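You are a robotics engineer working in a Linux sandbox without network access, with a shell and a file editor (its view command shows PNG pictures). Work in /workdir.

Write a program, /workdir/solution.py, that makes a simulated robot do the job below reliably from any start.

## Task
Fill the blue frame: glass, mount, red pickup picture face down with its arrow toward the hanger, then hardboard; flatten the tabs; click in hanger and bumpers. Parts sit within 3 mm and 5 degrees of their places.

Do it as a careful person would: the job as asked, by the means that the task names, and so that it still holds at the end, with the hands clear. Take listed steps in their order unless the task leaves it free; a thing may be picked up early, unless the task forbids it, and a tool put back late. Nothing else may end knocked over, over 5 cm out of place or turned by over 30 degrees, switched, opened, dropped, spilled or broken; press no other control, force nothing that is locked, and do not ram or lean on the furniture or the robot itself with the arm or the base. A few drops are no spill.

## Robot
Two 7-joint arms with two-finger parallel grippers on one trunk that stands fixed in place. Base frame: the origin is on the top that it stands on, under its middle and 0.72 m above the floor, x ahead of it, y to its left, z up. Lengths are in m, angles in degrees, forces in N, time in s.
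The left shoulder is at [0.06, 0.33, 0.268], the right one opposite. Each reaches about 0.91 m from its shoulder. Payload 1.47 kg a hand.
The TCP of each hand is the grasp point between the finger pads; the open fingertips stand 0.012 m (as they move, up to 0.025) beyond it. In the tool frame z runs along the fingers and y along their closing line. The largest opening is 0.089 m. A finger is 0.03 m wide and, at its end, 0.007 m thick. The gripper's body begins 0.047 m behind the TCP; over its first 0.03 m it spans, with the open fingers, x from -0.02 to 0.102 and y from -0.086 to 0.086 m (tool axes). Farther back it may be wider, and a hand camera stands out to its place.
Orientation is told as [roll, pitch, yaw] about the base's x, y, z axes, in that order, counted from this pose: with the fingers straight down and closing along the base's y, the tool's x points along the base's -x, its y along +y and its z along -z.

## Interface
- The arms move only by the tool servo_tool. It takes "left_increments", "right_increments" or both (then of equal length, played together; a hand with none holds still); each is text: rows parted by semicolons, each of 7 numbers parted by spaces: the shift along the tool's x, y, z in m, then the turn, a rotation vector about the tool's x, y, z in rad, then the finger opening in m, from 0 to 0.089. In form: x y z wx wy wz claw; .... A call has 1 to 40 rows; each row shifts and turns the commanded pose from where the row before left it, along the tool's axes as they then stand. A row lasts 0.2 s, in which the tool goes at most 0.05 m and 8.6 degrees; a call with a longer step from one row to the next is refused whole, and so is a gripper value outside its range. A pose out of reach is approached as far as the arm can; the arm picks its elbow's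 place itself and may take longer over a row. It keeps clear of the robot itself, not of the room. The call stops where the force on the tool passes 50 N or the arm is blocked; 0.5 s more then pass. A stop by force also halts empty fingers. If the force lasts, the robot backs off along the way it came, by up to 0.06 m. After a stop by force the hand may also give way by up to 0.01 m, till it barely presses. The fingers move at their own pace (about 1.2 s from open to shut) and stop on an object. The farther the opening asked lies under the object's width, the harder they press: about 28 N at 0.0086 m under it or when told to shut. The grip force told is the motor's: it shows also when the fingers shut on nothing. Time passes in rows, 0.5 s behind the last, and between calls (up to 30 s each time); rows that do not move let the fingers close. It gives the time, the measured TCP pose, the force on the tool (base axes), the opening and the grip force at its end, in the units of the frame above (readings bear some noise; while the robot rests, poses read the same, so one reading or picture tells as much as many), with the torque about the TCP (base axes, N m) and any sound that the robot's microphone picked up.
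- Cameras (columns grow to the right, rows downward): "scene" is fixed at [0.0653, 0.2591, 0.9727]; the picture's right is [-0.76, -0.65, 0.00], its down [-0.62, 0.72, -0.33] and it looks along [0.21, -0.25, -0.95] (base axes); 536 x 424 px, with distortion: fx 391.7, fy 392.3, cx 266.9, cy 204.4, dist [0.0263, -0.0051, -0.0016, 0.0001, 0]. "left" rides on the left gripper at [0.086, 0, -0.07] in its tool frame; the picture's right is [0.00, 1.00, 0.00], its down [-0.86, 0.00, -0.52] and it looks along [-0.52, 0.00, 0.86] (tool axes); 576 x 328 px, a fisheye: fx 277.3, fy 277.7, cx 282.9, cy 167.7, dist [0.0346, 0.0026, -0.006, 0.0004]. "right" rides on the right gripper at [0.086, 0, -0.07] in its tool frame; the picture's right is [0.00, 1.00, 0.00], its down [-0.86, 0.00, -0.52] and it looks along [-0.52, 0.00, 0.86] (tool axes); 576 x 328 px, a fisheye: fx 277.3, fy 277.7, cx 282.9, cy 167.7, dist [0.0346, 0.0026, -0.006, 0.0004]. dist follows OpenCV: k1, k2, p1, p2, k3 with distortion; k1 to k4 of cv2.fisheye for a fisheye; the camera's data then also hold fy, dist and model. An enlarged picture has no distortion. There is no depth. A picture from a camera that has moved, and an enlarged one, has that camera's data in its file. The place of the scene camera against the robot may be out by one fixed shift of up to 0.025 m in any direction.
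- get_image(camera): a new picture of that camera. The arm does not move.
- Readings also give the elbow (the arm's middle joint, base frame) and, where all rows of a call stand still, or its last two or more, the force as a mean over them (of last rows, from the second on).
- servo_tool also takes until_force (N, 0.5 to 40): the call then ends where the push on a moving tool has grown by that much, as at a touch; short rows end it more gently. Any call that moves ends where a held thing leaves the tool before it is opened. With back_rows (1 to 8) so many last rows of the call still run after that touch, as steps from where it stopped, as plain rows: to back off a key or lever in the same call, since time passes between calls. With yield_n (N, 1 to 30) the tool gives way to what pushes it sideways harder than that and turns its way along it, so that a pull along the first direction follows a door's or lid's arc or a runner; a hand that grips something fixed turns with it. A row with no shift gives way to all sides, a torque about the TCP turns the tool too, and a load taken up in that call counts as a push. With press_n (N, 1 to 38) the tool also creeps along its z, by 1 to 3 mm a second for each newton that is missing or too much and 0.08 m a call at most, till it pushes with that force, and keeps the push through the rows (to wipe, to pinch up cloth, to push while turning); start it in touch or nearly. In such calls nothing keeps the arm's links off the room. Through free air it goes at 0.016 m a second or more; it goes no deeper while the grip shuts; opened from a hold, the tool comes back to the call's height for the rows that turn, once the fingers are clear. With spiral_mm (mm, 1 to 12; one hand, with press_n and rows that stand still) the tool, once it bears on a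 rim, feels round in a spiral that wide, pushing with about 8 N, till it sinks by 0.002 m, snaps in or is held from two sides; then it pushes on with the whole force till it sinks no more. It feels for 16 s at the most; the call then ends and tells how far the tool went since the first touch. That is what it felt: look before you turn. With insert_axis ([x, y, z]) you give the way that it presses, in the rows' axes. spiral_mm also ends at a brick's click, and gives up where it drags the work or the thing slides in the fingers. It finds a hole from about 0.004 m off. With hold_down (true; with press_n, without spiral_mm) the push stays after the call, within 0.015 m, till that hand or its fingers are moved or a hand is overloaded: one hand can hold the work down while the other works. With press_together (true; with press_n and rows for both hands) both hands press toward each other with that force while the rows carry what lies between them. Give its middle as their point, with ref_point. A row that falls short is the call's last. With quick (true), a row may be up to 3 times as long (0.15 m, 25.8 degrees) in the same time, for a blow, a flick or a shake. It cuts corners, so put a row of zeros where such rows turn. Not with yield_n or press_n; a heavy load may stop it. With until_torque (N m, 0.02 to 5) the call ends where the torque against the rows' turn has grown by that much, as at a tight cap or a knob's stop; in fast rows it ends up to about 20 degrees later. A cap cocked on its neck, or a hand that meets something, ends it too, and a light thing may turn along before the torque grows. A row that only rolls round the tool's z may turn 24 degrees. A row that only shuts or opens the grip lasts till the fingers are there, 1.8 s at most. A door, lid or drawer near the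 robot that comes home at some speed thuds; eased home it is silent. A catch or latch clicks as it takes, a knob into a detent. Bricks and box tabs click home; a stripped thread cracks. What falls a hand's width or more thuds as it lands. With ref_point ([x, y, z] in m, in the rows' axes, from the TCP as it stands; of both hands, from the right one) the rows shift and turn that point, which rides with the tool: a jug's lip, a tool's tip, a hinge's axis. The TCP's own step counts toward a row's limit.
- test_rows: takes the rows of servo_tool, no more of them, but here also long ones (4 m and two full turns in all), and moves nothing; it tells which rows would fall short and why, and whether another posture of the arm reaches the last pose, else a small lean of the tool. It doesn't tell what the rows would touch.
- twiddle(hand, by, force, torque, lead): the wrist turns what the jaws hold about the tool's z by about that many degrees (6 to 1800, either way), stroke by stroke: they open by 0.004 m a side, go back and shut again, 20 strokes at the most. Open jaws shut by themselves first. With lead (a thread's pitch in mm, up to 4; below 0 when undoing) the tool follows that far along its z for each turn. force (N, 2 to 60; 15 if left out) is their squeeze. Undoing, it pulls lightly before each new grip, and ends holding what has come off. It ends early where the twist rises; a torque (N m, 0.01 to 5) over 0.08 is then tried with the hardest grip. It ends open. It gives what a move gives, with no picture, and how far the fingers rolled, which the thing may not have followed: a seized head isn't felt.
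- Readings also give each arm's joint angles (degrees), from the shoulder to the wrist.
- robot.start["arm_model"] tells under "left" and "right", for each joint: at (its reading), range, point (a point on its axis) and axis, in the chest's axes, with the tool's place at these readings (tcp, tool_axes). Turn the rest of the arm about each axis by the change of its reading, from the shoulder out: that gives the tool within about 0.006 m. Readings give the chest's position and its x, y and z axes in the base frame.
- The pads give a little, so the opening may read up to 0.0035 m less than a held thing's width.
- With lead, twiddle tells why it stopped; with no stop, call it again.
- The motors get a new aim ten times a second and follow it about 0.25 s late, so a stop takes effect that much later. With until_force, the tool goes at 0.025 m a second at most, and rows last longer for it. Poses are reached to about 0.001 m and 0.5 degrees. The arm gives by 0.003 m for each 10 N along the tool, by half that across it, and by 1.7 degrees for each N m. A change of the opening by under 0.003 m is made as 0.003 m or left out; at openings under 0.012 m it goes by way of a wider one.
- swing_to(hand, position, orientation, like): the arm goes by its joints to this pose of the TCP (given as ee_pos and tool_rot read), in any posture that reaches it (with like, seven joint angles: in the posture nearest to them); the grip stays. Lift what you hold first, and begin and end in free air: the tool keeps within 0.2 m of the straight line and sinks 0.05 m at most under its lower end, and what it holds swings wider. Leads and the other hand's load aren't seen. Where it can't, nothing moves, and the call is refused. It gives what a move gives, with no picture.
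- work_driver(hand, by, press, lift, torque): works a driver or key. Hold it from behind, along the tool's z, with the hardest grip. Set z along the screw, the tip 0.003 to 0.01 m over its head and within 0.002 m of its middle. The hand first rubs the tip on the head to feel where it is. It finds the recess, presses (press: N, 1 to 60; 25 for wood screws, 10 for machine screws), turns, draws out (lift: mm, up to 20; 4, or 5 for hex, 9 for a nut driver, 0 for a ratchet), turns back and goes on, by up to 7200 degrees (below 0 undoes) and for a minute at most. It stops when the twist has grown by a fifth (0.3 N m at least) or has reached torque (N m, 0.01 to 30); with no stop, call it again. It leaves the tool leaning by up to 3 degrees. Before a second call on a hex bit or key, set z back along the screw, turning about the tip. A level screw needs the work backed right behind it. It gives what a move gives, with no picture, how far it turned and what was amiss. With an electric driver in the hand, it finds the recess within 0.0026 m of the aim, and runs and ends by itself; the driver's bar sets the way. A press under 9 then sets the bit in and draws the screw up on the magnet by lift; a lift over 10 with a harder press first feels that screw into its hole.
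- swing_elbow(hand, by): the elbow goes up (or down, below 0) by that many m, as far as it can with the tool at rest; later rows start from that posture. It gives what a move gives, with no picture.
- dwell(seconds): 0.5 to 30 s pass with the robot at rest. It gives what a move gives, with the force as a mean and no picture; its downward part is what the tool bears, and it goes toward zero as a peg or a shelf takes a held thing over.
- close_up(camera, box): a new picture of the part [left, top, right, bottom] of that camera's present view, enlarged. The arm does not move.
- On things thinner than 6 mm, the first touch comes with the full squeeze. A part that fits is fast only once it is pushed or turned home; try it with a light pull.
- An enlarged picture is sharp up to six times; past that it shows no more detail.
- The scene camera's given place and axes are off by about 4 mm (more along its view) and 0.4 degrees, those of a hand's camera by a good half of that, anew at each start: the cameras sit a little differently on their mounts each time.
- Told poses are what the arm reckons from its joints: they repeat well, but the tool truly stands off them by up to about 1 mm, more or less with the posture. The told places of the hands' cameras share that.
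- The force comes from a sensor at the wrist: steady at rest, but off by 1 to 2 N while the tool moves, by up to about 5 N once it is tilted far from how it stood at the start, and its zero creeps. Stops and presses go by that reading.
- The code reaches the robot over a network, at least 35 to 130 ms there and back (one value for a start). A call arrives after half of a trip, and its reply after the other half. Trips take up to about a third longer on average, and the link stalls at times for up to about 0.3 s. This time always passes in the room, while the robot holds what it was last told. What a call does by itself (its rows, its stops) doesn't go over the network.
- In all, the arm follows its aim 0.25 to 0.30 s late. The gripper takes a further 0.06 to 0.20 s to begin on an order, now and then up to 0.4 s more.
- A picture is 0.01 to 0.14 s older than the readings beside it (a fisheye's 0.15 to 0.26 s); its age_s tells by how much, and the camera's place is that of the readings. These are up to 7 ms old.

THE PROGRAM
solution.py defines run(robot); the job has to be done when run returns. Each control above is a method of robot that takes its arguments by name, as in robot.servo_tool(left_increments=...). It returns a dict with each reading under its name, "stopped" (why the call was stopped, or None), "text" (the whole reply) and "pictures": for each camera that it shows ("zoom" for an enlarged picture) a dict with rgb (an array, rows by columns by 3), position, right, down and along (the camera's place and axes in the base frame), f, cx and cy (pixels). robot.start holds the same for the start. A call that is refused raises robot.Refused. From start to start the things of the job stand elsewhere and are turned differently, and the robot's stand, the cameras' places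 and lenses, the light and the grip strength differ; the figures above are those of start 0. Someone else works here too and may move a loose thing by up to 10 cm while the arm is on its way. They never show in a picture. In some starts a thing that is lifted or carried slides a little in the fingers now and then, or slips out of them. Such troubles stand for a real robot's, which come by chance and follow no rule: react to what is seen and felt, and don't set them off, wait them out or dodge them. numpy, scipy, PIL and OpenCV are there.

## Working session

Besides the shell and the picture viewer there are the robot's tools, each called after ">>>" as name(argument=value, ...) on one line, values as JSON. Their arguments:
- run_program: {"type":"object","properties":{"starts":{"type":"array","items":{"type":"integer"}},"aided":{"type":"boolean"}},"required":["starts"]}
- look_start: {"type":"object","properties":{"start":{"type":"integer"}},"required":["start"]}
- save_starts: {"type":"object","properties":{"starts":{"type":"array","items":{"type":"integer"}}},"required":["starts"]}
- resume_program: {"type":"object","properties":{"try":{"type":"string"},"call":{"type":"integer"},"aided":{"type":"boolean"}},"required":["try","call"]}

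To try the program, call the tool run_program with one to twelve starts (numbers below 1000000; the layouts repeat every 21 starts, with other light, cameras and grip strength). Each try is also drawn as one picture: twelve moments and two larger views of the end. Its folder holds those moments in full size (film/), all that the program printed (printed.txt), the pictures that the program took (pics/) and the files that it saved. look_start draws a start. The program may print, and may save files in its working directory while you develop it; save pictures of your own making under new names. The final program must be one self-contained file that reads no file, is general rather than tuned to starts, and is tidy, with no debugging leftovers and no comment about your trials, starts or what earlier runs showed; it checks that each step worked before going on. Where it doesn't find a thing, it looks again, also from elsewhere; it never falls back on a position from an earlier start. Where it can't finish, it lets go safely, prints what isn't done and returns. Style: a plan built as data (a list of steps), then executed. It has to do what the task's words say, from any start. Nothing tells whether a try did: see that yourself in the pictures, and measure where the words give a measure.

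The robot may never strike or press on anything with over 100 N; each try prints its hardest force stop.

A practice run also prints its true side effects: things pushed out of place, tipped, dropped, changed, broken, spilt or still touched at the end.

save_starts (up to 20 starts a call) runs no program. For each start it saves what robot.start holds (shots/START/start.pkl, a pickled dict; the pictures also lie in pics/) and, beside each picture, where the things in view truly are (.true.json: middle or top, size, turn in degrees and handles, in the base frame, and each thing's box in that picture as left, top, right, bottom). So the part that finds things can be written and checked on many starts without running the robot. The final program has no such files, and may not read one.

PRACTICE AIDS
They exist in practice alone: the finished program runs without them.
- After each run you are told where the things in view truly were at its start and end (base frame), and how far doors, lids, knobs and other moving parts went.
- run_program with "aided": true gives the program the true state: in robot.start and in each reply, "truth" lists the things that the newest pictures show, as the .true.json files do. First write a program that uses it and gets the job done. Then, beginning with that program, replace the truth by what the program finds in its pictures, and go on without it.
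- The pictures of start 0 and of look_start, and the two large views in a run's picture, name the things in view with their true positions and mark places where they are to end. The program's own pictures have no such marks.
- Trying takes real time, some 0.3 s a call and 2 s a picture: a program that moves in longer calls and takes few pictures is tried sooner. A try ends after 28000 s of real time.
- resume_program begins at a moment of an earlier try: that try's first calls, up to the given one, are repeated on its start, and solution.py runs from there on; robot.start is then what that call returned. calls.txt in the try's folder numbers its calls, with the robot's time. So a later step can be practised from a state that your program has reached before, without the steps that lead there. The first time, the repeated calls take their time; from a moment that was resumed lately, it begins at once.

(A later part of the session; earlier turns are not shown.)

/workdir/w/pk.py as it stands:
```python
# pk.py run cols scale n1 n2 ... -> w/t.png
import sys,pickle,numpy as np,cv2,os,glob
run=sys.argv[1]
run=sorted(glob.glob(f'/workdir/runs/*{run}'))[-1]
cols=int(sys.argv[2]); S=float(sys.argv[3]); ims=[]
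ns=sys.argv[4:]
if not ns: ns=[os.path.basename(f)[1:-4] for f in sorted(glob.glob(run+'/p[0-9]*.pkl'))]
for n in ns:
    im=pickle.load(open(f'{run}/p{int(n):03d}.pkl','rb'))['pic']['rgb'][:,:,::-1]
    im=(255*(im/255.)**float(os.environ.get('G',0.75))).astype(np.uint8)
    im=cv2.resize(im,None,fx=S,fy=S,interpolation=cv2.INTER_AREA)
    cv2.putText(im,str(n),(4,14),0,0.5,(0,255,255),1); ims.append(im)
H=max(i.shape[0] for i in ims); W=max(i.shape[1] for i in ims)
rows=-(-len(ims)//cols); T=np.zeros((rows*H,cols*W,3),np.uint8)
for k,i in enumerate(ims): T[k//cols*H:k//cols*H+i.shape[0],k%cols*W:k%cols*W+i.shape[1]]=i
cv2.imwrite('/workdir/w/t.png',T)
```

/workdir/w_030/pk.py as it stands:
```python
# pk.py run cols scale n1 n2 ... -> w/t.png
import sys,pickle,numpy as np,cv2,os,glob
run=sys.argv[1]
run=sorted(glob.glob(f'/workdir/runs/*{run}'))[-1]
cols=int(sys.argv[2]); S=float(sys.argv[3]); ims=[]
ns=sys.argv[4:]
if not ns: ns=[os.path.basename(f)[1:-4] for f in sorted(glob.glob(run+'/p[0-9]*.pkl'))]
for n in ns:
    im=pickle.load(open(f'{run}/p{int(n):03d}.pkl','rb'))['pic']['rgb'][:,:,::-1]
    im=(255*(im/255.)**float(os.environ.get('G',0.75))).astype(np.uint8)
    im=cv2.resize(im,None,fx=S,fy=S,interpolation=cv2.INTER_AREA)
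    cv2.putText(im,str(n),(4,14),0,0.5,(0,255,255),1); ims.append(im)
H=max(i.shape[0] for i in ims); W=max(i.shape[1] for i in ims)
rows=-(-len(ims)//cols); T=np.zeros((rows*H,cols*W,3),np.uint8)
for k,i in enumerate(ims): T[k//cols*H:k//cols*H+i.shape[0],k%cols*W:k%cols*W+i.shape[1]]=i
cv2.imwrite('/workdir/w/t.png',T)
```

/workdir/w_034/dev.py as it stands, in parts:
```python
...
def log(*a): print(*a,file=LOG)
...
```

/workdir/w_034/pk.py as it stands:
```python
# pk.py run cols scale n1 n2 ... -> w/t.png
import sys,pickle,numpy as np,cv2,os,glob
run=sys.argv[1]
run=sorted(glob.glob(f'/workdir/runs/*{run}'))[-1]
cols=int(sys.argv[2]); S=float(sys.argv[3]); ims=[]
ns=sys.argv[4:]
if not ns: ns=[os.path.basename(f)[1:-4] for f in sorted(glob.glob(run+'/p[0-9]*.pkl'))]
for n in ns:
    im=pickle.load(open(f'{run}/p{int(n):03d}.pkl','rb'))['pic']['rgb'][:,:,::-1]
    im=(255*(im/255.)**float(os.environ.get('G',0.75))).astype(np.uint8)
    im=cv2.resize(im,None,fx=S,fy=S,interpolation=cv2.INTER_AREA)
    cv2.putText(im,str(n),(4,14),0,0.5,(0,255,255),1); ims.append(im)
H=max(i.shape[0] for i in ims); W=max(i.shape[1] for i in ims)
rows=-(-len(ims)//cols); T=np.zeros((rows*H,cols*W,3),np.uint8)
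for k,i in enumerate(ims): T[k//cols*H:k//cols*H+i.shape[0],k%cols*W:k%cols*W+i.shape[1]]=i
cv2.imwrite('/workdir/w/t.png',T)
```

View /workdir/runs/042_start95/film.png

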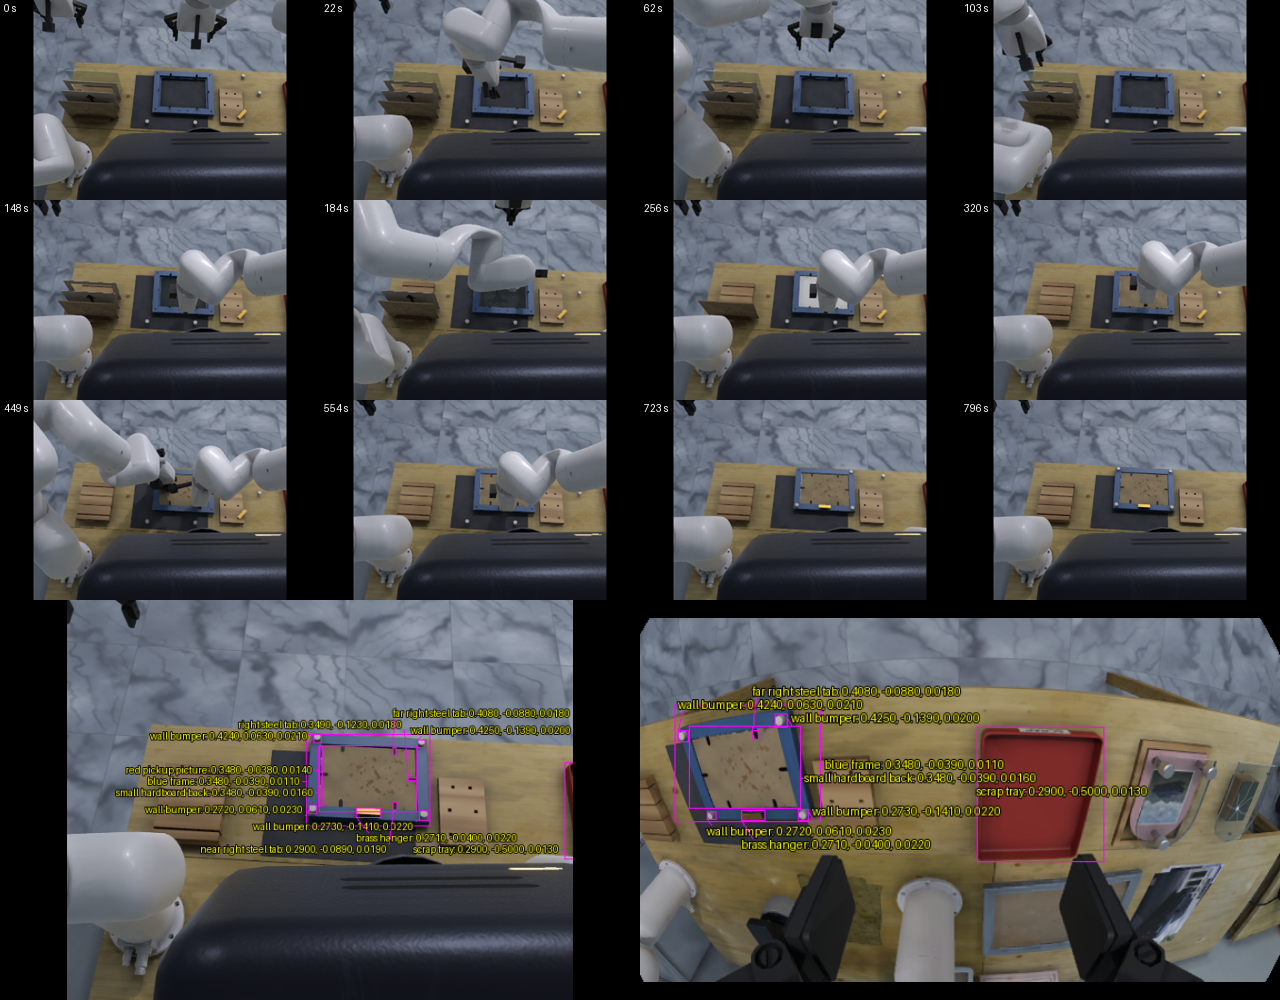

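```bash
cd /workdir && for s in 84 85 89; do echo "=== $s"; sed -n '/^STEP 4 /,/^STEP 5 /p;/^STEP 11 /,$p' runs/042_start$s/log.txt | grep "^STEP\|^SPOTS\|^FOUND\|^HOVER\|^TROUBLE\|^WIDTH\|^LOST" | cut -c1-230; done
```

```text
=== 84
STEP 4 find the hanger and the bumpers call 48 t 91.0
SPOTS bumper [([131, -287, 0], 1.13), ([141, -131, 0], 0.94), ([370, -196, 0], 0.78), ([309, -360, 0], 0.77), ([228, -191, 0], 0.38), ([249, 375, 0], 0.35)]
SPOTS hanger [([397, -165, 0], 0.12), ([8, -140, 0], 0.04), ([-30, -98, 0], 0.04)]
STEP 5 lay in the glass call 48 t 91.0
STEP 11 click in the hanger call 297 t 488.2
FOUND hanger 90 [ 390.9  -159.52    6.56] -6 {0: 49, 90: 122, 180: 61}
HOVER right hanger 131 [ 0.48  0.   -0.53  0.    0.1   0.  ]
HOVER right hanger 123 [-0.09  0.    0.15  0.   -0.03 -0.  ]
HOVER right hanger 134 [-0.05  0.    0.43  0.   -0.08 -0.  ]
WIDTH 44.1
HOVER left hanger 58 [ 1.06 -3.61 -0.   -0.    0.   -0.46]
WIDTH 12.5
STEP 12 click in the bumper 1 call 353 t 574.8
FOUND bumper 0 [ 133.06 -286.33    6.93] 0 {0: 24, 52: 8, 90: 11, 180: 17}
HOVER right bumper 32 [0.12 0.23 0.   0.   0.   0.  ]
WIDTH 13.299999999999999
FOUND bumper 0 [307.66  75.99  22.77] 0 {0: 36, 52: 13, 90: 13, 180: 31}
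HOVER left bumper 34 [0.2  0.25 0.   0.   0.   0.  ]
WIDTH 13.6
STEP 13 click in the bumper 2 call 445 t 692.4
FOUND bumper 0 [ 144.2  -129.4     6.71] 0 {0: 36, 52: 9, 90: 11, 180: 27}
HOVER right bumper 33 [-0.69 -0.21  0.    0.    0.    0.  ]
WIDTH 13.6
STEP 14 click in the bumper 3 call 499 t 759.7
FOUND bumper 90 [ 346.2  -173.1     7.79] -3 {0: 0, 52: 2, 90: 6, 180: -1}
TROUBLE no bumper is where one seemed to be call 506 ['click_in', 'fetch_part', 'pick_part']
SPOTS bumper [([309, -359, 0], 0.78), ([427, -269, 0], 0.55), ([226, -239, 0], 0.51), ([227, -192, 0], 0.37)]
SPOTS hanger [([15, -142, 0], 0.05), ([168, -91, 0], 0.04)]
FOUND bumper 0 [ 309.17 -356.53    6.53] 0 {0: 34, 52: 10, 90: 11, 180: 25}
HOVER right bumper 34 [-0.    0.26  0.    0.    0.    0.  ]
WIDTH 13.6
STEP 15 click in the bumper 4 call 566 t 871.6
FOUND bumper 180 [ 426.64 -268.71    9.72] 0 {0: 38, 52: 15, 90: 17, 180: 45}
HOVER right bumper 43 [-0.15 -0.3   0.    0.    0.    0.  ]
WIDTH 4.3
HOVER left bumper 22 [ 0.23 -0.34 -0.   -0.    0.   -0.  ]
WIDTH 13.6
STEP 16 take the hands away call 619 t 950.9
=== 85
STEP 4 find the hanger and the bumpers call 48 t 93.9
SPOTS bumper [([174, -278, 0], 1.03), ([329, -331, 0], 0.79), ([383, -182, 0], 0.76), ([416, -24, 0], 0.7), ([290, -182, 0], 0.37), ([250, 376, 0], 0.36)]
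SPOTS hanger [([127, 64, 0], 0.29), ([309, 164, 0], 0.06), ([-30, -100, 0], 0.06)]
STEP 5 lay in the glass call 48 t 93.9
STEP 11 click in the hanger call 296 t 500.5
FOUND hanger 90 [116.07  64.68   6.72] 112 {0: 55, 90: 117, 180: 55}
HOVER left hanger -32 [1.21 0.   0.15 0.   0.11 0.  ]
TROUBLE the hanger is no longer there call 311 ['click_in', 'fetch_part', 'pick_part', 'with_either_arm', '<lambda>', 'take', 'require']
SPOTS bumper [([173, -278, 0], 1.04), ([384, -180, 0], 0.83), ([329, -331, 0], 0.78), ([228, -240, 0], 0.39), ([363, 122, 20], 0.3), ([191, 15, 0], 0.3)]
SPOTS hanger [([154, 120, 0], 0.17), ([310, 170, 0], 0.05), ([11, -143, 0], 0.05)]
FOUND hanger 90 [142.62 123.6    6.7 ] 115 {0: 81, 90: 123, 180: 87}
HOVER left hanger 131 [ 0.91  0.   -0.11  0.    0.16  0.  ]
WIDTH 44.0
HOVER right hanger 60 [-0.28 -1.1   0.   -0.    0.   -0.09]
WIDTH 12.0
STEP 12 click in the bumper 1 call 387 t 670.6
FOUND bumper 0 [ 174.64 -276.39    4.82] 0 {0: 36, 52: 12, 90: 12, 180: 27}
HOVER right bumper 37 [-1.35 -0.26  0.    0.    0.    0.  ]
WIDTH 13.6
STEP 13 click in the bumper 2 call 430 t 726.2
FOUND bumper 0 [ 381.92 -180.49    5.66] 0 {0: 36, 52: 11, 90: 11, 180: 27}
HOVER right bumper 34 [0.28 0.13 0.   0.   0.   0.  ]
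WIDTH 13.6
STEP 14 click in the bumper 3 call 466 t 777.6
FOUND bumper 0 [ 327.54 -330.08    5.65] 0 {0: 35, 52: 11, 90: 8, 180: 26}
HOVER right bumper 33 [0.15 0.18 0.   0.   0.   0.  ]
WIDTH 13.6
STEP 15 click in the bumper 4 call 505 t 840.2
FOUND bumper 90 [ 221.89 -247.56    6.51] 89 {0: -2, 52: 5, 90: 5, 180: 0}
TROUBLE no bumper is where one seemed to be call 514 ['click_in', 'fetch_part', 'pick_part']
SPOTS bumper [([191, 54, 0], 0.31), ([163, -487, 0], 0.3), ([191, 92, 0], 0.29)]
SPOTS hanger [([361, 7, 20], 0.09), ([309, 170, 0], 0.05)]
FOUND bumper 90 [195.33  63.     4.35] -89 {0: 7, 52: 10, 90: 12, 180: 9}
TROUBLE no bumper is where one seemed to be call 543 ['click_in', 'fetch_part', 'pick_part']
SPOTS bumper [([416, -25, 0], 0.62), ([190, 94, 0], 0.31), ([163, -486, 0], 0.3)]
SPOTS hanger [([309, 170, 0], 0.05), ([15, -145, 0], 0.05)]
FOUND bumper 0 [412.87 -23.08   5.73] 0 {0: 37, 52: 15, 90: 12, 180: 28}
HOVER right bumper 35 [0.15 0.34 0.   0.   0.   0.  ]
WIDTH 13.6
STEP 16 take the hands away call 598 t 1002.4
=== 89
STEP 4 find the hanger and the bumpers call 50 t 94.2
SPOTS bumper [([308, -315, 0], 0.8), ([392, -175, 0], 0.74), ([422, 55, 0], 0.71), ([425, -29, 0], 0.63), ([232, -186, 0], 0.44), ([290, -179, 0], 0.42)]
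SPOTS hanger [([257, -332, 0], 0.15), ([-30, -103, 0], 0.06), ([306, 168, 0], 0.06)]
STEP 5 lay in the glass call 50 t 94.2
STEP 11 click in the hanger call 295 t 490.8
FOUND hanger 90 [ 256.28 -324.9     6.31] -58 {0: 66, 90: 126, 180: 74}
HOVER right hanger 130 [-0.02  0.   -0.28 -0.   -0.2  -0.  ]
WIDTH 44.0
HOVER left hanger 52 [ 0.39 -1.18  0.   -0.   -0.   -0.07]
WIDTH 11.799999999999999
STEP 12 click in the bumper 1 call 346 t 567.9
FOUND bumper 0 [ 306.1  -314.51    5.76] 0 {0: 36, 52: 12, 90: 13, 180: 29}
HOVER right bumper 34 [-0.26  0.04  0.    0.    0.    0.  ]
WIDTH 13.700000000000001
STEP 13 click in the bumper 2 call 389 t 627.1
FOUND bumper 0 [ 389.39 -173.3     5.57] 0 {0: 37, 52: 13, 90: 14, 180: 31}
HOVER right bumper 35 [ 0.14 -0.14  0.    0.    0.    0.  ]
WIDTH 13.700000000000001
STEP 14 click in the bumper 3 call 426 t 678.4
FOUND bumper 0 [417.22  54.63   5.72] 0 {0: 36, 52: 13, 90: 14, 180: 31}
HOVER left bumper 36 [0.07 0.02 0.   0.   0.   0.  ]
WIDTH 13.700000000000001
STEP 15 click in the bumper 4 call 463 t 735.8
FOUND bumper 0 [420.29 -27.89   5.47] 0 {0: 37, 52: 16, 90: 14, 180: 31}
HOVER right bumper -3 [-2.72  1.16  0.    0.    0.    0.  ]
TROUBLE the bumper is no longer there call 475 ['click_in', 'fetch_part', 'pick_part', 'with_either_arm', '<lambda>', 'take', 'require']
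SPOTS bumper [([228, -238, 0], 0.55), ([229, -190, 0], 0.36), ([95, 9, 0], 0.33)]
SPOTS hanger [([311, 174, 0], 0.07), ([131, 37, 0], 0.05)]
FOUND bumper 52 [ 225.75 -245.55    3.62] -92 {0: 7, 52: 11, 90: 8, 180: 9}
TROUBLE no bumper is where one seemed to be call 507 ['click_in', 'fetch_part', 'pick_part']
SPOTS bumper [([96, 8, 0], 0.34), ([230, -190, 0], 0.33), ([163, -485, 0], 0.32)]
SPOTS hanger [([311, 175, 0], 0.08), ([10, -140, 0], 0.05)]
FOUND bumper 0 [88.55  1.    8.38] 0 {0: 2, 52: 2, 90: 1, 180: 2}
TROUBLE no bumper is where one seemed to be call 540 ['click_in', 'fetch_part', 'pick_part']
SPOTS bumper [([428, 2, 0], 0.49), ([232, -184, 0], 0.37), ([163, -485, 0], 0.3)]
SPOTS hanger [([309, 173, 0], 0.06), ([10, -141, 0], 0.05)]
FOUND bumper 90 [428.13   8.54   6.69] -12 {0: 15, 52: 17, 90: 34, 180: 19}
HOVER left bumper 36 [-0.17  0.   -0.05  0.   -0.23 -0.  ]
WIDTH 4.4
HOVER right bumper 36 [ 1.01 -0.19  0.   -0.   -0.   -0.  ]
WIDTH 13.700000000000001
STEP 16 take the hands away call 612 t 1011.3
```

```bash
cd /workdir && cat w/a9.py; sed -n '/^TROUBLE the hanger is no/,/^SPOTS bumper/p' runs/042_start85/log.txt | grep " pic " | cut -c1-60;  sed -n '/^TROUBLE the bumper is no/,/^SPOTS bumper/p' runs/042_start89/log.txt | grep " pic " | cut -c1-60; cat w/off.py
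```

```text
exec(open('/workdir/w/off.py').read())
run=sys.argv[1]; p=np.array(list(map(float,sys.argv[2:5]))); r=float(sys.argv[5]); lo,hi=int(sys.argv[6]),int(sys.argv[7])
ims=[]
for d in load(run):
    if not lo<=d['n']<=hi: continue
    v=View(d['pic']); px=v.project(p)
    if not v.inside(px,8) or apply(inverse(v.camera),p)[2]<0: continue
    h=max(8,r*v.scale(p)); M=np.array([[80/h,0,80-80/h*px[0]],[0,80/h,80-80/h*px[1]]])
    im=cv2.warpAffine(draw(v),M,(160,160),flags=cv2.INTER_CUBIC); cv2.putText(im,str(d['n']),(3,12),0,0.45,(0,255,255),1); ims.append(im)
tile(ims[:42],7); print(len(ims))
#314 pic left [138, 0, 425, 287] click in the hanger
#316 pic left [133, 0, 432, 299] click in the hanger
#318 pic left [133, 0, 432, 299] click in the hanger
#320 pic left [133, 0, 431, 299] click in the hanger
#322 pic left [133, 0, 432, 299] click in the hanger
#325 pic right [135, 0, 434, 299] click in the hanger
#327 pic right [134, 0, 433, 299] click in the hanger
#329 pic right [134, 0, 433, 299] click in the hanger
#331 pic right [135, 0, 434, 299] click in the hanger
#479 pic left [139, 0, 427, 288] click in the bumper 4
#481 pic left [133, 0, 433, 299] click in the bumper 4
#483 pic left [134, 0, 433, 299] click in the bumper 4
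#485 pic left [133, 0, 432, 299] click in the bumper 4
#487 pic left [134, 0, 433, 299] click in the bumper 4
#490 pic right [135, 0, 434, 299] click in the bumper 4
#492 pic right [135, 0, 433, 299] click in the bumper 4
#494 pic right [134, 0, 433, 299] click in the bumper 4
#496 pic right [135, 0, 434, 299] click in the bumper 4
import glob,pickle,sys,os
for _f in ('core','see','arm')+tuple(os.environ.get('MORE','').split()): exec(compile(open(f'/workdir/w/{_f}.py').read(),_f,'exec'))
np.set_printoptions(precision=2, suppress=True, linewidth=200)
def rundir(run): return sorted(glob.glob(f'/workdir/runs/*{run}'))[-1]
def load(run,n=None):
    out=[]
    for f in sorted(glob.glob(rundir(run)+'/p[0-9]*.pkl'),key=lambda f:int(os.path.basename(f)[1:-4])):
        k=int(os.path.basename(f)[1:-4])
        if n is not None and k not in n: continue
        d=pickle.load(open(f,'rb')); d['n']=k
        if d['camera']!='scene':
            r=d['read']; h=d['camera']
            d['tool']=pose(r[h+'_ee_pos'],Rotation.from_euler('xyz',r[h+'_tool_rot'],degrees=True).as_matrix()@TOOL_DOWN)
        out.append(d)
    return out
def six(T): return np.r_[T[:3,3]*1000,np.degrees(rotvec(T[:3,:3]))]
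def things(d):
    t=d['truth']; return (t['things'] if isinstance(t,dict) else t) or []
def known(P):
    k={}
    for d in P:
        for t in things(d): k[(t['name'],tuple(np.round(t['centre'],2)))]=t
    return list(k.values())
def draw(view,shape=None,at=None,blockers=(),size=None,G=.75):
    im=np.ascontiguousarray((255*(view.rgb[:,:,::-1]/255.)**G).astype(np.uint8))
    for s,a in (shape if isinstance(shape,list) else [(shape,at)] if shape else []):
        for p in view.project(s.edges(a,view,blockers)[0]): cv2.circle(im,tuple(np.round(p*16).astype(int)),16,(0,0,255),-1,cv2.LINE_AA,4)
    return im if size is None else cv2.resize(im,None,fx=size/im.shape[1],fy=size/im.shape[1],interpolation=cv2.INTER_AREA)
def tile(ims,cols,out='/workdir/w/t.png'):
    H=max(i.shape[0] for i in ims); W=max(i.shape[1] for i in ims); T=np.zeros((-(-len(ims)//cols)*H,cols*W,3),np.uint8)
    for k,i in enumerate(ims): T[k//cols*H:k//cols*H+i.shape[0],k%cols*W:k%cols*W+i.shape[1]]=i if i.ndim==3 else i[...,None]
    cv2.imwrite(out,T)
DATA=['018_start0','018_start8']+['019_start%d'%s for s in (11,16,17,19,23,26)]
```

```bash
cd /workdir && python w/pk.py 042_start85 4 0.5 316 318 320 322 325 327 329 331
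```

```text
(no output)
```

View /workdir/w/t.png

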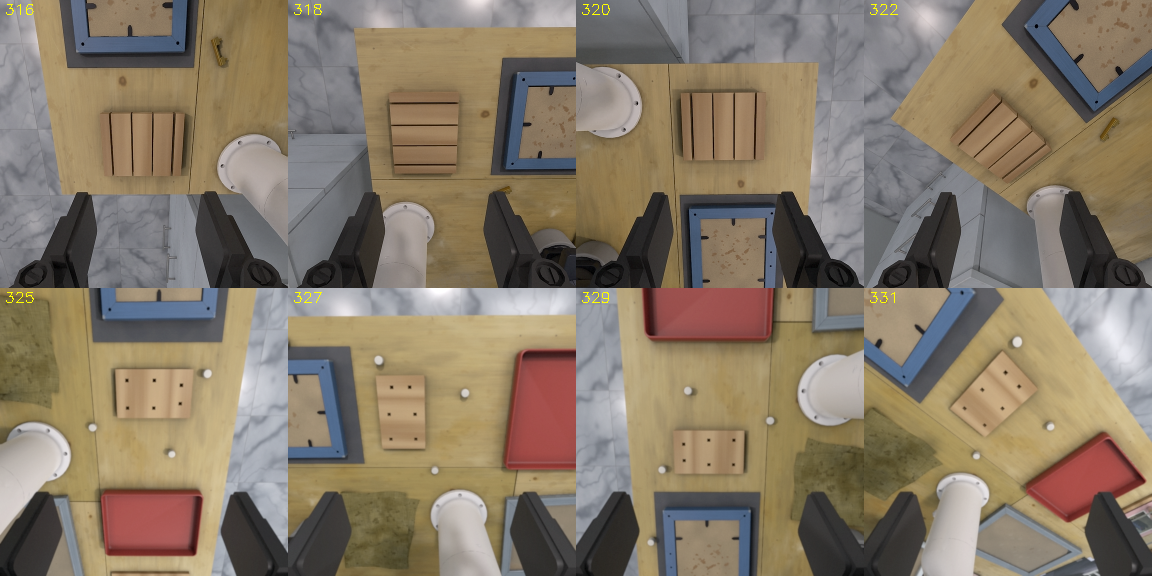

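```bash
cd /workdir && for s in 97:13 100:13 100:15 101:13 101:15; do echo "=== $s"; k=${s#*:}; sed -n "/^STEP $k /,/^STEP $((k+1)) /p" runs/042_start${s%:*}/log.txt | grep "^STEP\|^SPOTS b\|^FOUND\|^HOVER\|^TROUBLE\|^WIDTH\|^LOST\|^DOWN\|TEST\|REFUSED" | cut -c1-200; done; grep "STAND\|INHAND" runs/042_start96/log.txt
```

```text
=== 97:13
STEP 13 click in the bumper 2 call 427 t 683.7
FOUND bumper 0 [ 229.02 -321.96    5.63] 0 {0: 35, 52: 18, 90: 16, 180: 30}
HOVER right bumper 38 [ 0.07 -0.5   0.    0.    0.    0.  ]
DOWN [-0.33 -0.93  0.29 -0.03 -0.   -0.1 ]
WIDTH 0.0
TROUBLE the fingers did not close on the bumper call 445 ['click_in', 'fetch_part', 'pick_part', 'with_either_arm', '<lambda>', 'take']
SPOTS bumper [([267, -335, 0], 0.89), ([402, -200, 0], 0.78), ([380, -303, 0], 0.73), ([228, -238, 0], 0.43), ([163, -487, 0], 0.32)]
FOUND bumper 180 [ 266.27 -334.83    9.35] 0 {0: 37, 52: 18, 90: 19, 180: 45}
HOVER right bumper 43 [-0.33  0.24  0.    0.    0.    0.  ]
DOWN [-0.21 -0.77 -0.54 -0.1   0.1   0.  ]
WIDTH 4.3
FOUND bumper 180 [291.3    1.82  26.64] 0 {0: 35, 52: 15, 90: 14, 180: 45}
HOVER left bumper 44 [ 0.33 -0.11  0.    0.    0.    0.  ]
DOWN [ 0.74 -0.33 -0.72  0.1  -0.   -0.1 ]
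WIDTH 4.3
HOVER right bumper 24 [ 1.5   0.05  0.   -0.   -0.   -0.  ]
DOWN [-0.05 -0.08 -0.45 -0.    0.11 -0.03]
WIDTH 13.700000000000001
STEP 14 click in the bumper 3 call 553 t 876.8
=== 100:13
STEP 13 click in the bumper 2 call 396 t 637.4
FOUND bumper 0 [ 214.08 -202.68    6.25] 0 {0: 36, 52: 15, 90: 15, 180: 27}
HOVER right bumper 30 [ 0.43 -0.27  0.    0.    0.    0.  ]
DOWN [-0.32  0.55 -7.66  0.03 -0.    0.1 ]
HOVER right bumper 20 [-0.26  0.06  0.    0.    0.    0.  ]
DOWN [-0.1   0.54 -9.4  -0.2   0.1   0.17]
HOVER right bumper 26 [ 0.39 -0.04  0.    0.    0.    0.  ]
DOWN [ 0.14 -0.09 -8.09  0.05 -0.1  -0.19]
HOVER right bumper 26 [0.03 0.22 0.   0.   0.   0.  ]
DOWN [-0.56  0.27 -7.6  -0.33  0.1  -0.1 ]
HOVER right bumper 32 [-0.21  0.18  0.    0.    0.    0.  ]
DOWN [-0.59  0.44 -7.79 -0.2  -0.1  -0.  ]
HOVER right bumper 38 [ 0.04 -0.09  0.    0.    0.    0.  ]
DOWN [ 0.2   0.2  -7.9  -0.05 -0.1   0.19]
HOVER left bumper 37 [-0.37  0.02  0.    0.    0.    0.  ]
DOWN [ -0.15   0.64 -13.88   0.14   0.1    0.09]
HOVER left bumper 34 [-0.  -0.3  0.   0.   0.   0. ]
DOWN [-0.04  0.03 -5.81  0.   -0.2   0.2 ]
HOVER left bumper 28 [-0.11 -0.43  0.    0.    0.    0.  ]
DOWN [ -0.29  -0.35 -13.61  -0.06  -0.     0.09]
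TROUBLE the bumper is out of the fingers' reach call 460 ['click_in', 'fetch_part', 'pick_part']
SPOTS bumper [([212, -202, 0], 0.98), ([386, -161, 0], 0.71), ([397, 181, 0], 0.66), ([227, -238, 0], 0.47), ([231, -187, 0], 0.41)]
FOUND bumper 0 [ 214.08 -202.65    6.34] 0 {0: 36, 52: 18, 90: 15, 180: 27}
HOVER right bumper 30 [ 0.59 -0.39  0.    0.    0.    0.  ]
DOWN [-0.73  0.38 -7.67  0.2   0.   -0.  ]
HOVER right bumper 20 [-0.36  0.43  0.    0.    0.    0.  ]
DOWN [ 0.55  1.4  -9.79  0.05 -0.1   0.09]
HOVER right bumper 25 [ 0.44 -0.48  0.    0.    0.    0.  ]
DOWN [-0.01 -0.83 -7.86  0.05 -0.   -0.19]
HOVER right bumper 26 [0.14 0.26 0.   0.   0.   0.  ]
DOWN [ 0.06  0.38 -0.32  0.07 -0.   -0.1 ]
WIDTH 13.700000000000001
STEP 14 click in the bumper 3 call 539 t 849.6
=== 100:15
STEP 15 click in the bumper 4 call 589 t 921.5
FOUND bumper 0 [395.67 181.04   5.87] 0 {0: 35, 52: 11, 90: 12, 180: 28}
HOVER left bumper -7 [ 1.94 -1.3   0.    0.    0.    0.  ]
TROUBLE the bumper is no longer there call 600 ['click_in', 'fetch_part', 'pick_part', 'with_either_arm', '<lambda>', 'take', 'require']
SPOTS bumper [([378, 261, 0], 0.57), ([227, -238, 0], 0.47), ([231, -184, 0], 0.32)]
FOUND bumper 90 [375.29 257.02   7.28] 168 {0: 17, 52: 18, 90: 30, 180: 16}
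HOVER left bumper 32 [-0.04  0.   -0.05  0.    0.93  0.  ]
DOWN [-0.3   0.09 -0.07 -0.    0.   -0.3 ]
WIDTH 15.100000000000001
FOUND bumper 90 [296.27  10.8   24.63] -1 {0: 14, 52: 15, 90: 32, 180: 16}
HOVER left bumper 36 [ 0.2   0.   -0.34  0.    2.04  0.  ]
DOWN [-0.65  0.63 -0.43 -0.    0.    0.21]
WIDTH 4.3
HOVER right bumper 36 [ 0.4   0.18  0.   -0.   -0.   -0.  ]
DOWN [ 0.39 -0.27  0.47  0.   -0.07 -0.1 ]
WIDTH 13.700000000000001
STEP 16 take the hands away call 692 t 1103.9
=== 101:13
STEP 13 click in the bumper 2 call 401 t 636.6
FOUND bumper 0 [ 267.77 -353.61    5.98] 0 {0: 36, 52: 16, 90: 15, 180: 30}
HOVER right bumper 39 [-0.1  -0.21  0.    0.    0.    0.  ]
DOWN [-0.43 -0.03 -0.05  0.05  0.2  -0.19]
WIDTH 0.0
TROUBLE the fingers did not close on the bumper call 424 ['click_in', 'fetch_part', 'pick_part', 'with_either_arm', '<lambda>', 'take']
SPOTS bumper [([187, -155, 0], 0.95), ([212, -378, 0], 0.85), ([361, -374, 0], 0.59), ([227, -239, 0], 0.46), ([228, -191, 0], 0.34)]
FOUND bumper 0 [ 188.88 -156.08    5.97] 0 {0: 36, 52: 9, 90: 16, 180: 29}
HOVER right bumper 33 [-0.16  0.14  0.    0.    0.    0.  ]
DOWN [ 0.02 -0.4   0.31  0.1  -0.1   0.1 ]
WIDTH 13.6
STEP 14 click in the bumper 3 call 490 t 765.8
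=== 101:15
STEP 15 click in the bumper 4 call 537 t 825.6
FOUND bumper 180 [ 362.53 -371.52    9.42] 0 {0: 36, 52: 18, 90: 18, 180: 45}
HOVER right bumper 46 [0.33 0.11 0.   0.   0.   0.  ]
DOWN [ 0.36  0.03 -0.44  0.1   0.    0.1 ]
WIDTH 4.3
REFUSED swing_to {'hand': 'right', 'position': [0.38, -0.02477751105707364, 0.20060365040520023], 'orientation': [-9.54166404439055e-14, -88.0, 90.0000000000001], 'like': [11.946431401026445, 5.133734
TROUBLE the right hand finds no free way call 554 ['click_in', 'fetch_part', 'hand_over', 'approach']
FOUND bumper 180 [298.34  11.62  26.79] 0 {0: 35, 52: 22, 90: 18, 180: 47}
HOVER left bumper 46 [ 0.45 -0.15  0.    0.    0.    0.  ]
DOWN [ 0.29 -0.17 -0.57 -0.1   0.1  -0.2 ]
WIDTH 4.3
HOVER right bumper 25 [ 0.85 -0.65  0.    0.    0.    0.  ]
DOWN [-0.38  0.8   0.34 -0.   -0.07 -0.05]
WIDTH 13.6
REFUSED swing_to {'hand': 'right', 'position': [0.22239328381895102, -0.07692497779273966, 0.11639900193298192], 'orientation': [0.07252685278689476, -0.14629588877582572, 89.53893725678692], 'like': 
REFUSED swing_to {'hand': 'right', 'position': [0.2192119835155085, -0.07731731757919008, 0.11639907744862099], 'orientation': [0.05212019296534843, -0.16168721992722074, 104.53897044999358], 'like': 
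REFUSED swing_to {'hand': 'right', 'position': [0.22556772515044926, -0.07736938858583414, 0.1163989034198821], 'orientation': [0.08825456758043308, -0.12614738468163691, 74.53892151681136], 'like': [
STEP 16 take the hands away call 616 t 949.8
INHAND glass 0.8 [-0.42 -0.01 -0.98  0.    0.39  0.  ] [-1.33  0.12 -0.    0.    0.   -0.08]
STAND glass (1, 30, 30) True -0.2708210101946551
INHAND mount 0.78 [-1.99  0.66  1.7  -0.   -0.07 -0.12] [ 0.57 -0.83  0.   -0.   -0.   -0.  ]
STAND mount (1, 30, 30) True 0.7781583329993513
INHAND picture 0.71 [-2.39  0.44  3.79  0.    0.2  -0.12] [ 0.17 -0.51 -0.   -0.   -0.    0.04]
STAND picture (1, 30, 30) True 8.906045349372866
STAND picture (1, 30, 30) True 9.506045349372855
STAND picture (1, 30, 30) True 8.20604534937286
STAND picture (1, 30, 30) True 8.806045349372877
STAND picture (1, 30, 30) True 2.90604534937286
INHAND hardboard 0.69 [-2.14  0.31  1.85  0.    0.55 -0.09] [-0.79 -1.04 -0.    0.    0.   -0.06]
STAND hardboard (1, 30, 30) True 6.0213682966859245
STAND hardboard (1, 30, 30) True 1.421368296685932
```

```bash
cd /workdir && for s in 97 101; do grep -B7 -A1 "^WIDTH 0.0" runs/042_start$s/log.txt | cut -c1-170; done; echo; python - <<'EOF'
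import glob,re
rows=[]
for f in sorted(glob.glob('/workdir/runs/03[14]_*/log.txt')+glob.glob('/workdir/runs/042_*/log.txt')):
    L=open(f).read().split('\n'); found=None
    for i,l in enumerate(L):
        if l.startswith('FOUND'): found=l
        if l.startswith('WIDTH') and found and found.startswith('FOUND bumper 0 '):
            m=re.match(r'#\d+ \d+ se (.) \[([^]]*)\] \[([^]]*)\]',L[i-1]); 
            if not m: continue
            import numpy as np
            p=np.array(m[2].split(),float); r=np.array(m[3].split(),float); q=np.array(re.search(r'\[([^]]*)\]',found)[1].split(),float)
            from scipy.spatial.transform import Rotation as R
            M=R.from_euler('xyz',r,degrees=True).as_matrix()@np.diag([-1,1,-1]); loc=M.T@(q+[0,0,1.5]-p)
            rows.append((int(r[1]),round(loc[0]),round(loc[1],1),round(loc[2],1),round(float(l.split()[1]),1),f.split('/')[-2])); found=None
import collections
c=collections.defaultdict(list)
for r in rows: c[(r[0],round(r[1]/3)*3)].append(r[4] if r[4]>5 else str(r))
for k in sorted(c): print(k,len(c[k]),[x for x in c[k] if isinstance(x,str)])
EOF
```

```text
#438 705 sw r [ 237.  -326.3  117.6] [  0 -15 150] F [ 1.2  0.  -0.7] w 28.4 q [ -6 -42   0 170   7  67  20]   
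#440 706 se r [ 236.5 -325.9   77.9] [  0 -15 150] F [ 1.1  0.5 -0.7] w 28.4 q [ -6 -35   0 173   8  56  20]   
#442 pic right [215, 86, 348, 220] click in the bumper 2
HOVER right bumper 38 [ 0.07 -0.5   0.    0.    0.    0.  ]
#443 710 se r [ 226.5 -319.9   33.9] [  0 -15 150] F [ 1.4  0.1 -0.7] w 28.4 q [ -3 -26   0 178  10  43  19] {'until_force': 3.0}  
DOWN [-0.33 -0.93  0.29 -0.03 -0.   -0.1 ]
#444 712 se r [ 226.5 -319.9   33.9] [  0 -15 150] F [ 1.4  0.  -0.8] w 0.0 q [ -3 -26   0 178  10  43  19]   
WIDTH 0.0
#445 713 se r [ 226.5 -319.9   33.8] [  0 -15 150] F [ 1.3  0.  -0.8] w 28.1 q [ -3 -26   0 178  10  43  19]   
#417 666 sw r [ 267.6 -362.1  177.3] [  0 -15  90] F [ 0.7 -0.5  0.1] w 28.0 q [-24 -50   0 164  15  72  61]   
#419 667 se r [ 267.6 -361.7   77.8] [  0 -15  90] F [ 0.5 -0.3 -0.7] w 28.0 q [-21 -35   1 175  20  48  55]   
#421 pic right [214, 83, 350, 219] click in the bumper 2
HOVER right bumper 39 [-0.1  -0.21  0.    0.    0.    0.  ]
#422 671 se r [ 267.7 -350.3   34.6] [  0 -15  90] F [ 0.5 -0.2 -0.1] w 28.0 q [-15 -24   0 177  27  33  52] {'until_force': 3.0}  
DOWN [-0.43 -0.03 -0.05  0.05  0.2  -0.19]
#423 673 se r [ 267.7 -350.2   34.5] [  0 -15  90] F [ 0.3 -0.3 -0.2] w 0.0 q [-15 -24   0 177  27  33  52]   
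WIDTH 0.0
#424 674 se r [ 267.6 -350.2   34.5] [  0 -15  90] F [ 0.3 -0.3 -0.1] w 28.0 q [-15 -24   0 177  27  33  52]   

(-35, 9) 1 []
(-30, -3) 1 []
(-22, 9) 7 []
(-22, 12) 1 []
(-15, 3) 2 []
(-15, 9) 17 ["(-15, 10, np.float64(-0.1), np.float64(25.2), 0.0, '042_start101')", "(-15, 10, np.float64(0.5), np.float64(25.0), 0.0, '042_start97')"]
(-15, 12) 1 []
(0, -9) 1 []
(0, -3) 1 []
(0, 0) 78 ["(0, 0, np.float64(0.0), np.float64(24.8), 0.0, '034_start51')"]
(0, 9) 5 []
```

```bash
cd /workdir && sed -n "/^STEP 13 /,/^STEP 14 /p" runs/042_start100/log.txt | grep -B1 "^DOWN" | grep -v "^--" | cut -c1-75 | paste - - | cut -c1-140; sed -n "/^STEP 13 /,/^STEP 14 /p" runs/042_start100/log.txt | grep " pic " | head -6 | cut -c1-30; python w/pk.py 042_start100 3 0.6 $(sed -n "/^STEP 13 /,/^STEP 14 /p" runs/042_start100/log.txt | grep " pic " | head -6 | sed 's/#\([0-9]*\).*/\1/')
```

```text
#414 667 se r [ 213.1 -202.3   42.2] [  0 -15 135] F [0.1 0.1 1.2] w 27.6 q	DOWN [-0.32  0.55 -7.66  0.03 -0.    0.1 ]
#419 674 se r [ 220.7 -197.2   43.3] [   0  -30 -135] F [ 1.3 -0.6  0.6] w 	DOWN [-0.1   0.54 -9.4  -0.2   0.1   0.17]
#424 681 se r [ 213.8 -202.6   42.5] [  0 -15 165] F [ 0.9 -0.2  0.5] w 27.	DOWN [ 0.14 -0.09 -8.09  0.05 -0.1  -0.19]
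#429 687 se r [ 213.1 -203.4   42.2] [   0  -15 -165] F [ 0.7 -0.3  1. ] w 	DOWN [-0.56  0.27 -7.6  -0.33  0.1  -0.1 ]
#434 694 se r [ 214.  -204.2   42.4] [   0  -15 -120] F [ 0.7 -0.4  1.5] w 	DOWN [-0.59  0.44 -7.79 -0.2  -0.1  -0.  ]
#439 700 se r [ 214.7 -203.5   42.3] [  0 -15 -90] F [ 1.  -1.3  2.3] w 27.	DOWN [ 0.2   0.2  -7.9  -0.05 -0.1   0.19]
#446 713 se l [ 208.9 -182.2   42.7] [  0 -22 -75] F [-0.3  0.   0.3] w 28.	DOWN [ -0.15   0.64 -13.88   0.14   0.1    0.09]
#453 725 se l [ 205.9 -207.5   38.8] [   0    0 -150] F [-0.1  0.2  0.6] w 	DOWN [-0.04  0.03 -5.81  0.   -0.2   0.2 ]
#458 732 se l [ 224.3 -221.2   42.5] [  0 -22 120] F [0.1 0.2 1. ] w 28.3 q	DOWN [ -0.29  -0.35 -13.61  -0.06  -0.     0.09]
#497 802 se r [ 213.1 -202.    42.4] [  0 -15 135] F [0.2 0.1 1.5] w 27.6 q	DOWN [-0.73  0.38 -7.67  0.2   0.   -0.  ]
#502 808 se r [ 221.9 -197.    43.4] [   0  -30 -135] F [ 1.6 -0.7  1.1] w 	DOWN [ 0.55  1.4  -9.79  0.05 -0.1   0.09]
#507 815 se r [ 213.9 -202.    42.4] [  0 -15 165] F [ 1.1 -0.1  0.8] w 27.	DOWN [-0.01 -0.83 -7.86  0.05 -0.   -0.19]
#512 821 se r [ 211.9 -203.2   35.1] [   0  -15 -180] F [ 1.4 -0.3  0.2] w 	DOWN [ 0.06  0.38 -0.32  0.07 -0.   -0.1 ]
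#399 pic right [227, 74, 343, 
#403 pic right [227, 72, 343, 
#407 pic right [229, 72, 345, 
#413 pic right [217, 87, 354, 
#418 pic right [217, 86, 354, 
#423 pic right [217, 87, 353, 
```

View /workdir/w/t.png

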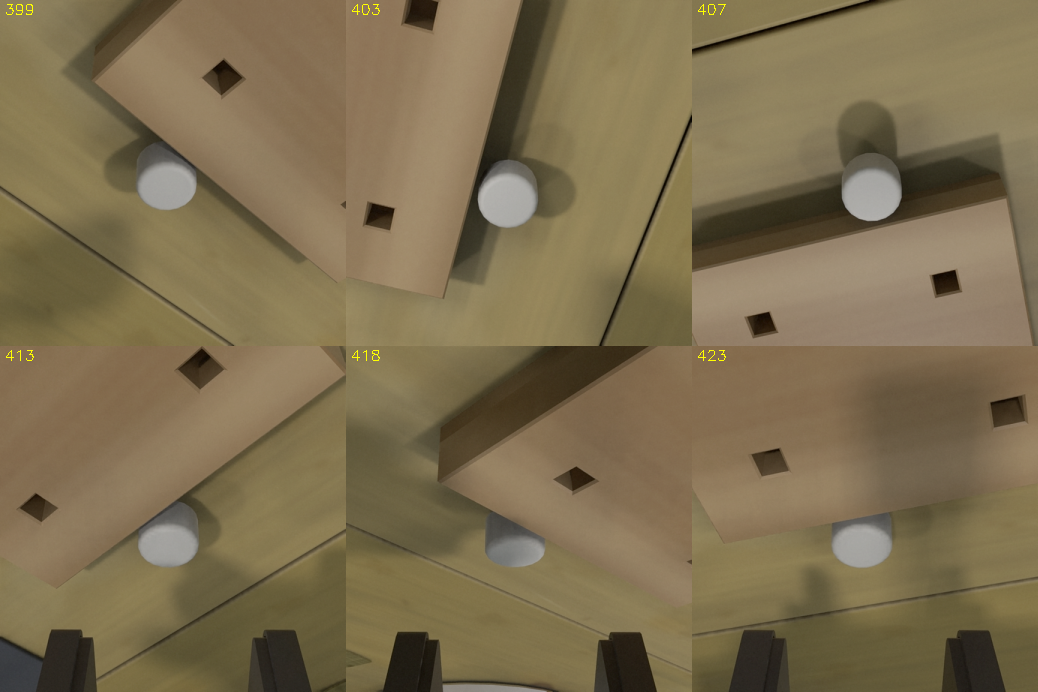

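```bash
cd /workdir && python - <<'EOF'
import glob,re,numpy as np
for f in sorted(glob.glob('/workdir/runs/034_*/log.txt')+glob.glob('/workdir/runs/042_*/log.txt'),key=lambda f:int(f.split('start')[1].split('/')[0])%21):
    n=int(f.split('start')[1].split('/')[0]); L=open(f).read().split('\n'); out=[]; last=None
    for i,l in enumerate(L):
        if l.startswith('INHAND'):
            v=np.array(re.search(r'\[([^]]*)\]',l)[1].split(),float)
            rot=[re.search(r'\] \[([^]]*)\]',x)[1].split() for x in L[i-5:i] if re.match(r'#\d+ \d+ s',x)][-1]
            out.append('| %5.1f %5.1f %4.1f'%(v[0],v[2],v[4]))
        if l.startswith('STAND'): out.append('%.0f'%float(l.split()[-1]))
    print('L%2d %3d'%(n%21,n),'%4s/%s'%(rot[2],rot[1]),' '.join(out))
EOF
```

```text
L 0  63   89/-5 |  -0.2   0.9 -0.3 1 |  -0.3   1.8 -0.0 9 9 1 |  -0.9   0.3  0.1 -0 |  -1.4   0.2 -0.1 -0
L 0  84   88/-5 |  -0.7  -6.4 -0.7 0 |  -0.6   1.4  0.0 1 |  -0.7  -0.8  0.1 -1 |   0.1  -0.8  0.1 -1
L 1  64    0/-5 |  -1.0   0.0 -0.3 1 |  -0.4  -0.3  0.1 6 7 6 -0 |  -0.5   0.1  0.2 0 |  -0.1   0.1  0.2 0
L 1  85    0/-5 |  -0.9  -0.0 -0.6 0 |   0.0   0.0 -0.1 -0 |   0.0  -0.7  0.0 -1 |   0.3  -0.8 -0.1 -1
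L 2  86   21/-5 |   0.6   0.7 -0.3 0 |  -0.3  -1.6  0.1 -1 |  -0.4  -1.7  0.1 -1 |  -0.1  -1.2  0.1 -1
L 3  66    0/-5 |   0.2   0.5 -0.1 -1 |   0.5  -0.1 -0.1 -1 |  -0.1  -0.6 -0.2 4 -1 |   0.4  -0.7 -0.0 -1
L 4  88    0/-5 |   0.0  -0.3  0.0 -1 |   0.2  -0.3  0.1 -1 |  -0.1   0.1  0.0 -1 |   1.1  -1.1  0.1 -1
L 5  89   90/-5 |   0.6   2.0  0.0 1 |   0.4   0.7  0.0 -0 |   1.2   0.1  0.2 0 |   1.2  -1.1  0.3 -1
L 6  48    0/-5 |   0.7   1.4 -0.0 1 |   0.6   0.2 -0.0 -1 |   0.5  -0.0  0.1 -1 |   0.8  -0.1 -0.1 0
L 7  49  -13/-5 |   0.3   0.1 -0.0 -0 |  -0.3  -0.6 -0.0 -1 |  -0.2  -0.4  0.0 0 |   0.5  -0.4  0.1 -0
L 8  71   33/-5 |  -0.2   0.3  0.0 0 |  -0.0  -1.4  0.2 -1 |  -0.3  -0.6  0.2 -1 |   0.3  -0.2  0.1 -0
L 9  51 -178/-5 |  -0.7   0.8 -0.2 1 |   0.2  -0.3  0.0 -1 |  -0.2   0.7 -0.0 1 |  -0.3  -0.7  0.0 9 9 8 4 10 9 |   0.4  -5.9 -0.0 -0
L10  52   78/-5 |   0.1   0.4  0.1 0 |  -0.1  -0.2 -0.1 -1 |  -0.3  -0.3  0.0 -0 |  -0.2  -0.1 -0.1 -0
L11  95 -179/-5 |   0.9   0.4  0.0 1 |   0.7   0.3  0.1 -0 |  -0.3   0.5  0.1 -0 |   0.6  -0.5 -0.1 -0
L12  96  130/-35 |  -0.4  -1.0  0.4 -0 |  -2.0   1.7 -0.1 1 |  -2.4   3.8  0.2 9 10 8 9 3 |  -2.1   1.9  0.6 6 1
L13  97   61/-5 |   0.4   0.1  0.1 -0 |  -0.7  -0.0  0.1 -1 |  -1.4   0.4 -0.1 0 |  -0.8  -0.2  0.1 -0
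L14  98   22/-5 |  -0.9  -0.1  0.1 0 |  -0.8   0.0  0.2 -0 |  -1.2  -0.8  0.3 0 |  -1.3  -0.1  0.3 1
L15  57   10/-5 |   0.8   1.8  0.1 2 |   0.4   0.6  0.1 0 |  -0.4   0.4  0.3 0 |   0.6   1.3  0.1 1
L16 100    0/-5 |   0.2   0.1  0.2 1 |   0.1  -0.2  0.1 -1 |  -0.4  -0.1 -0.1 -0 |  -0.6  -0.4 -0.0 0
L17  80    0/-5 |  -0.2   0.5  0.2 0 |   0.3  -0.1  0.2 -1 |   0.1  -0.5  0.1 -1 |  -0.3   0.1  0.1 -0
L17 101    0/-5 |   0.8   1.2  0.7 2 |   0.2  -0.1  0.1 -0 |   0.0  -1.2  0.0 -2 |   0.0  -1.0  0.0 -0
L18 102  178/-5 |   0.4  -0.6  0.2 -0 |   0.1  -0.1  0.1 -1 |  -0.1   0.2  0.1 -1 |  -0.1  -1.0  0.1 -1
L19  82  133/-35 |  -0.1  -1.4  0.6 -1 |  -0.5  -1.6  0.2 -1 |  -0.6   1.6  0.4 1 |  -1.7  -0.3  0.2 0
L20  83   11/-5 |  -0.7  -6.0 -0.2 2 |  -0.4  -4.7 -0.2 -0 |   0.1  -5.0  0.0 4 4 6 0 |  -0.0   0.6  0.2 0
```

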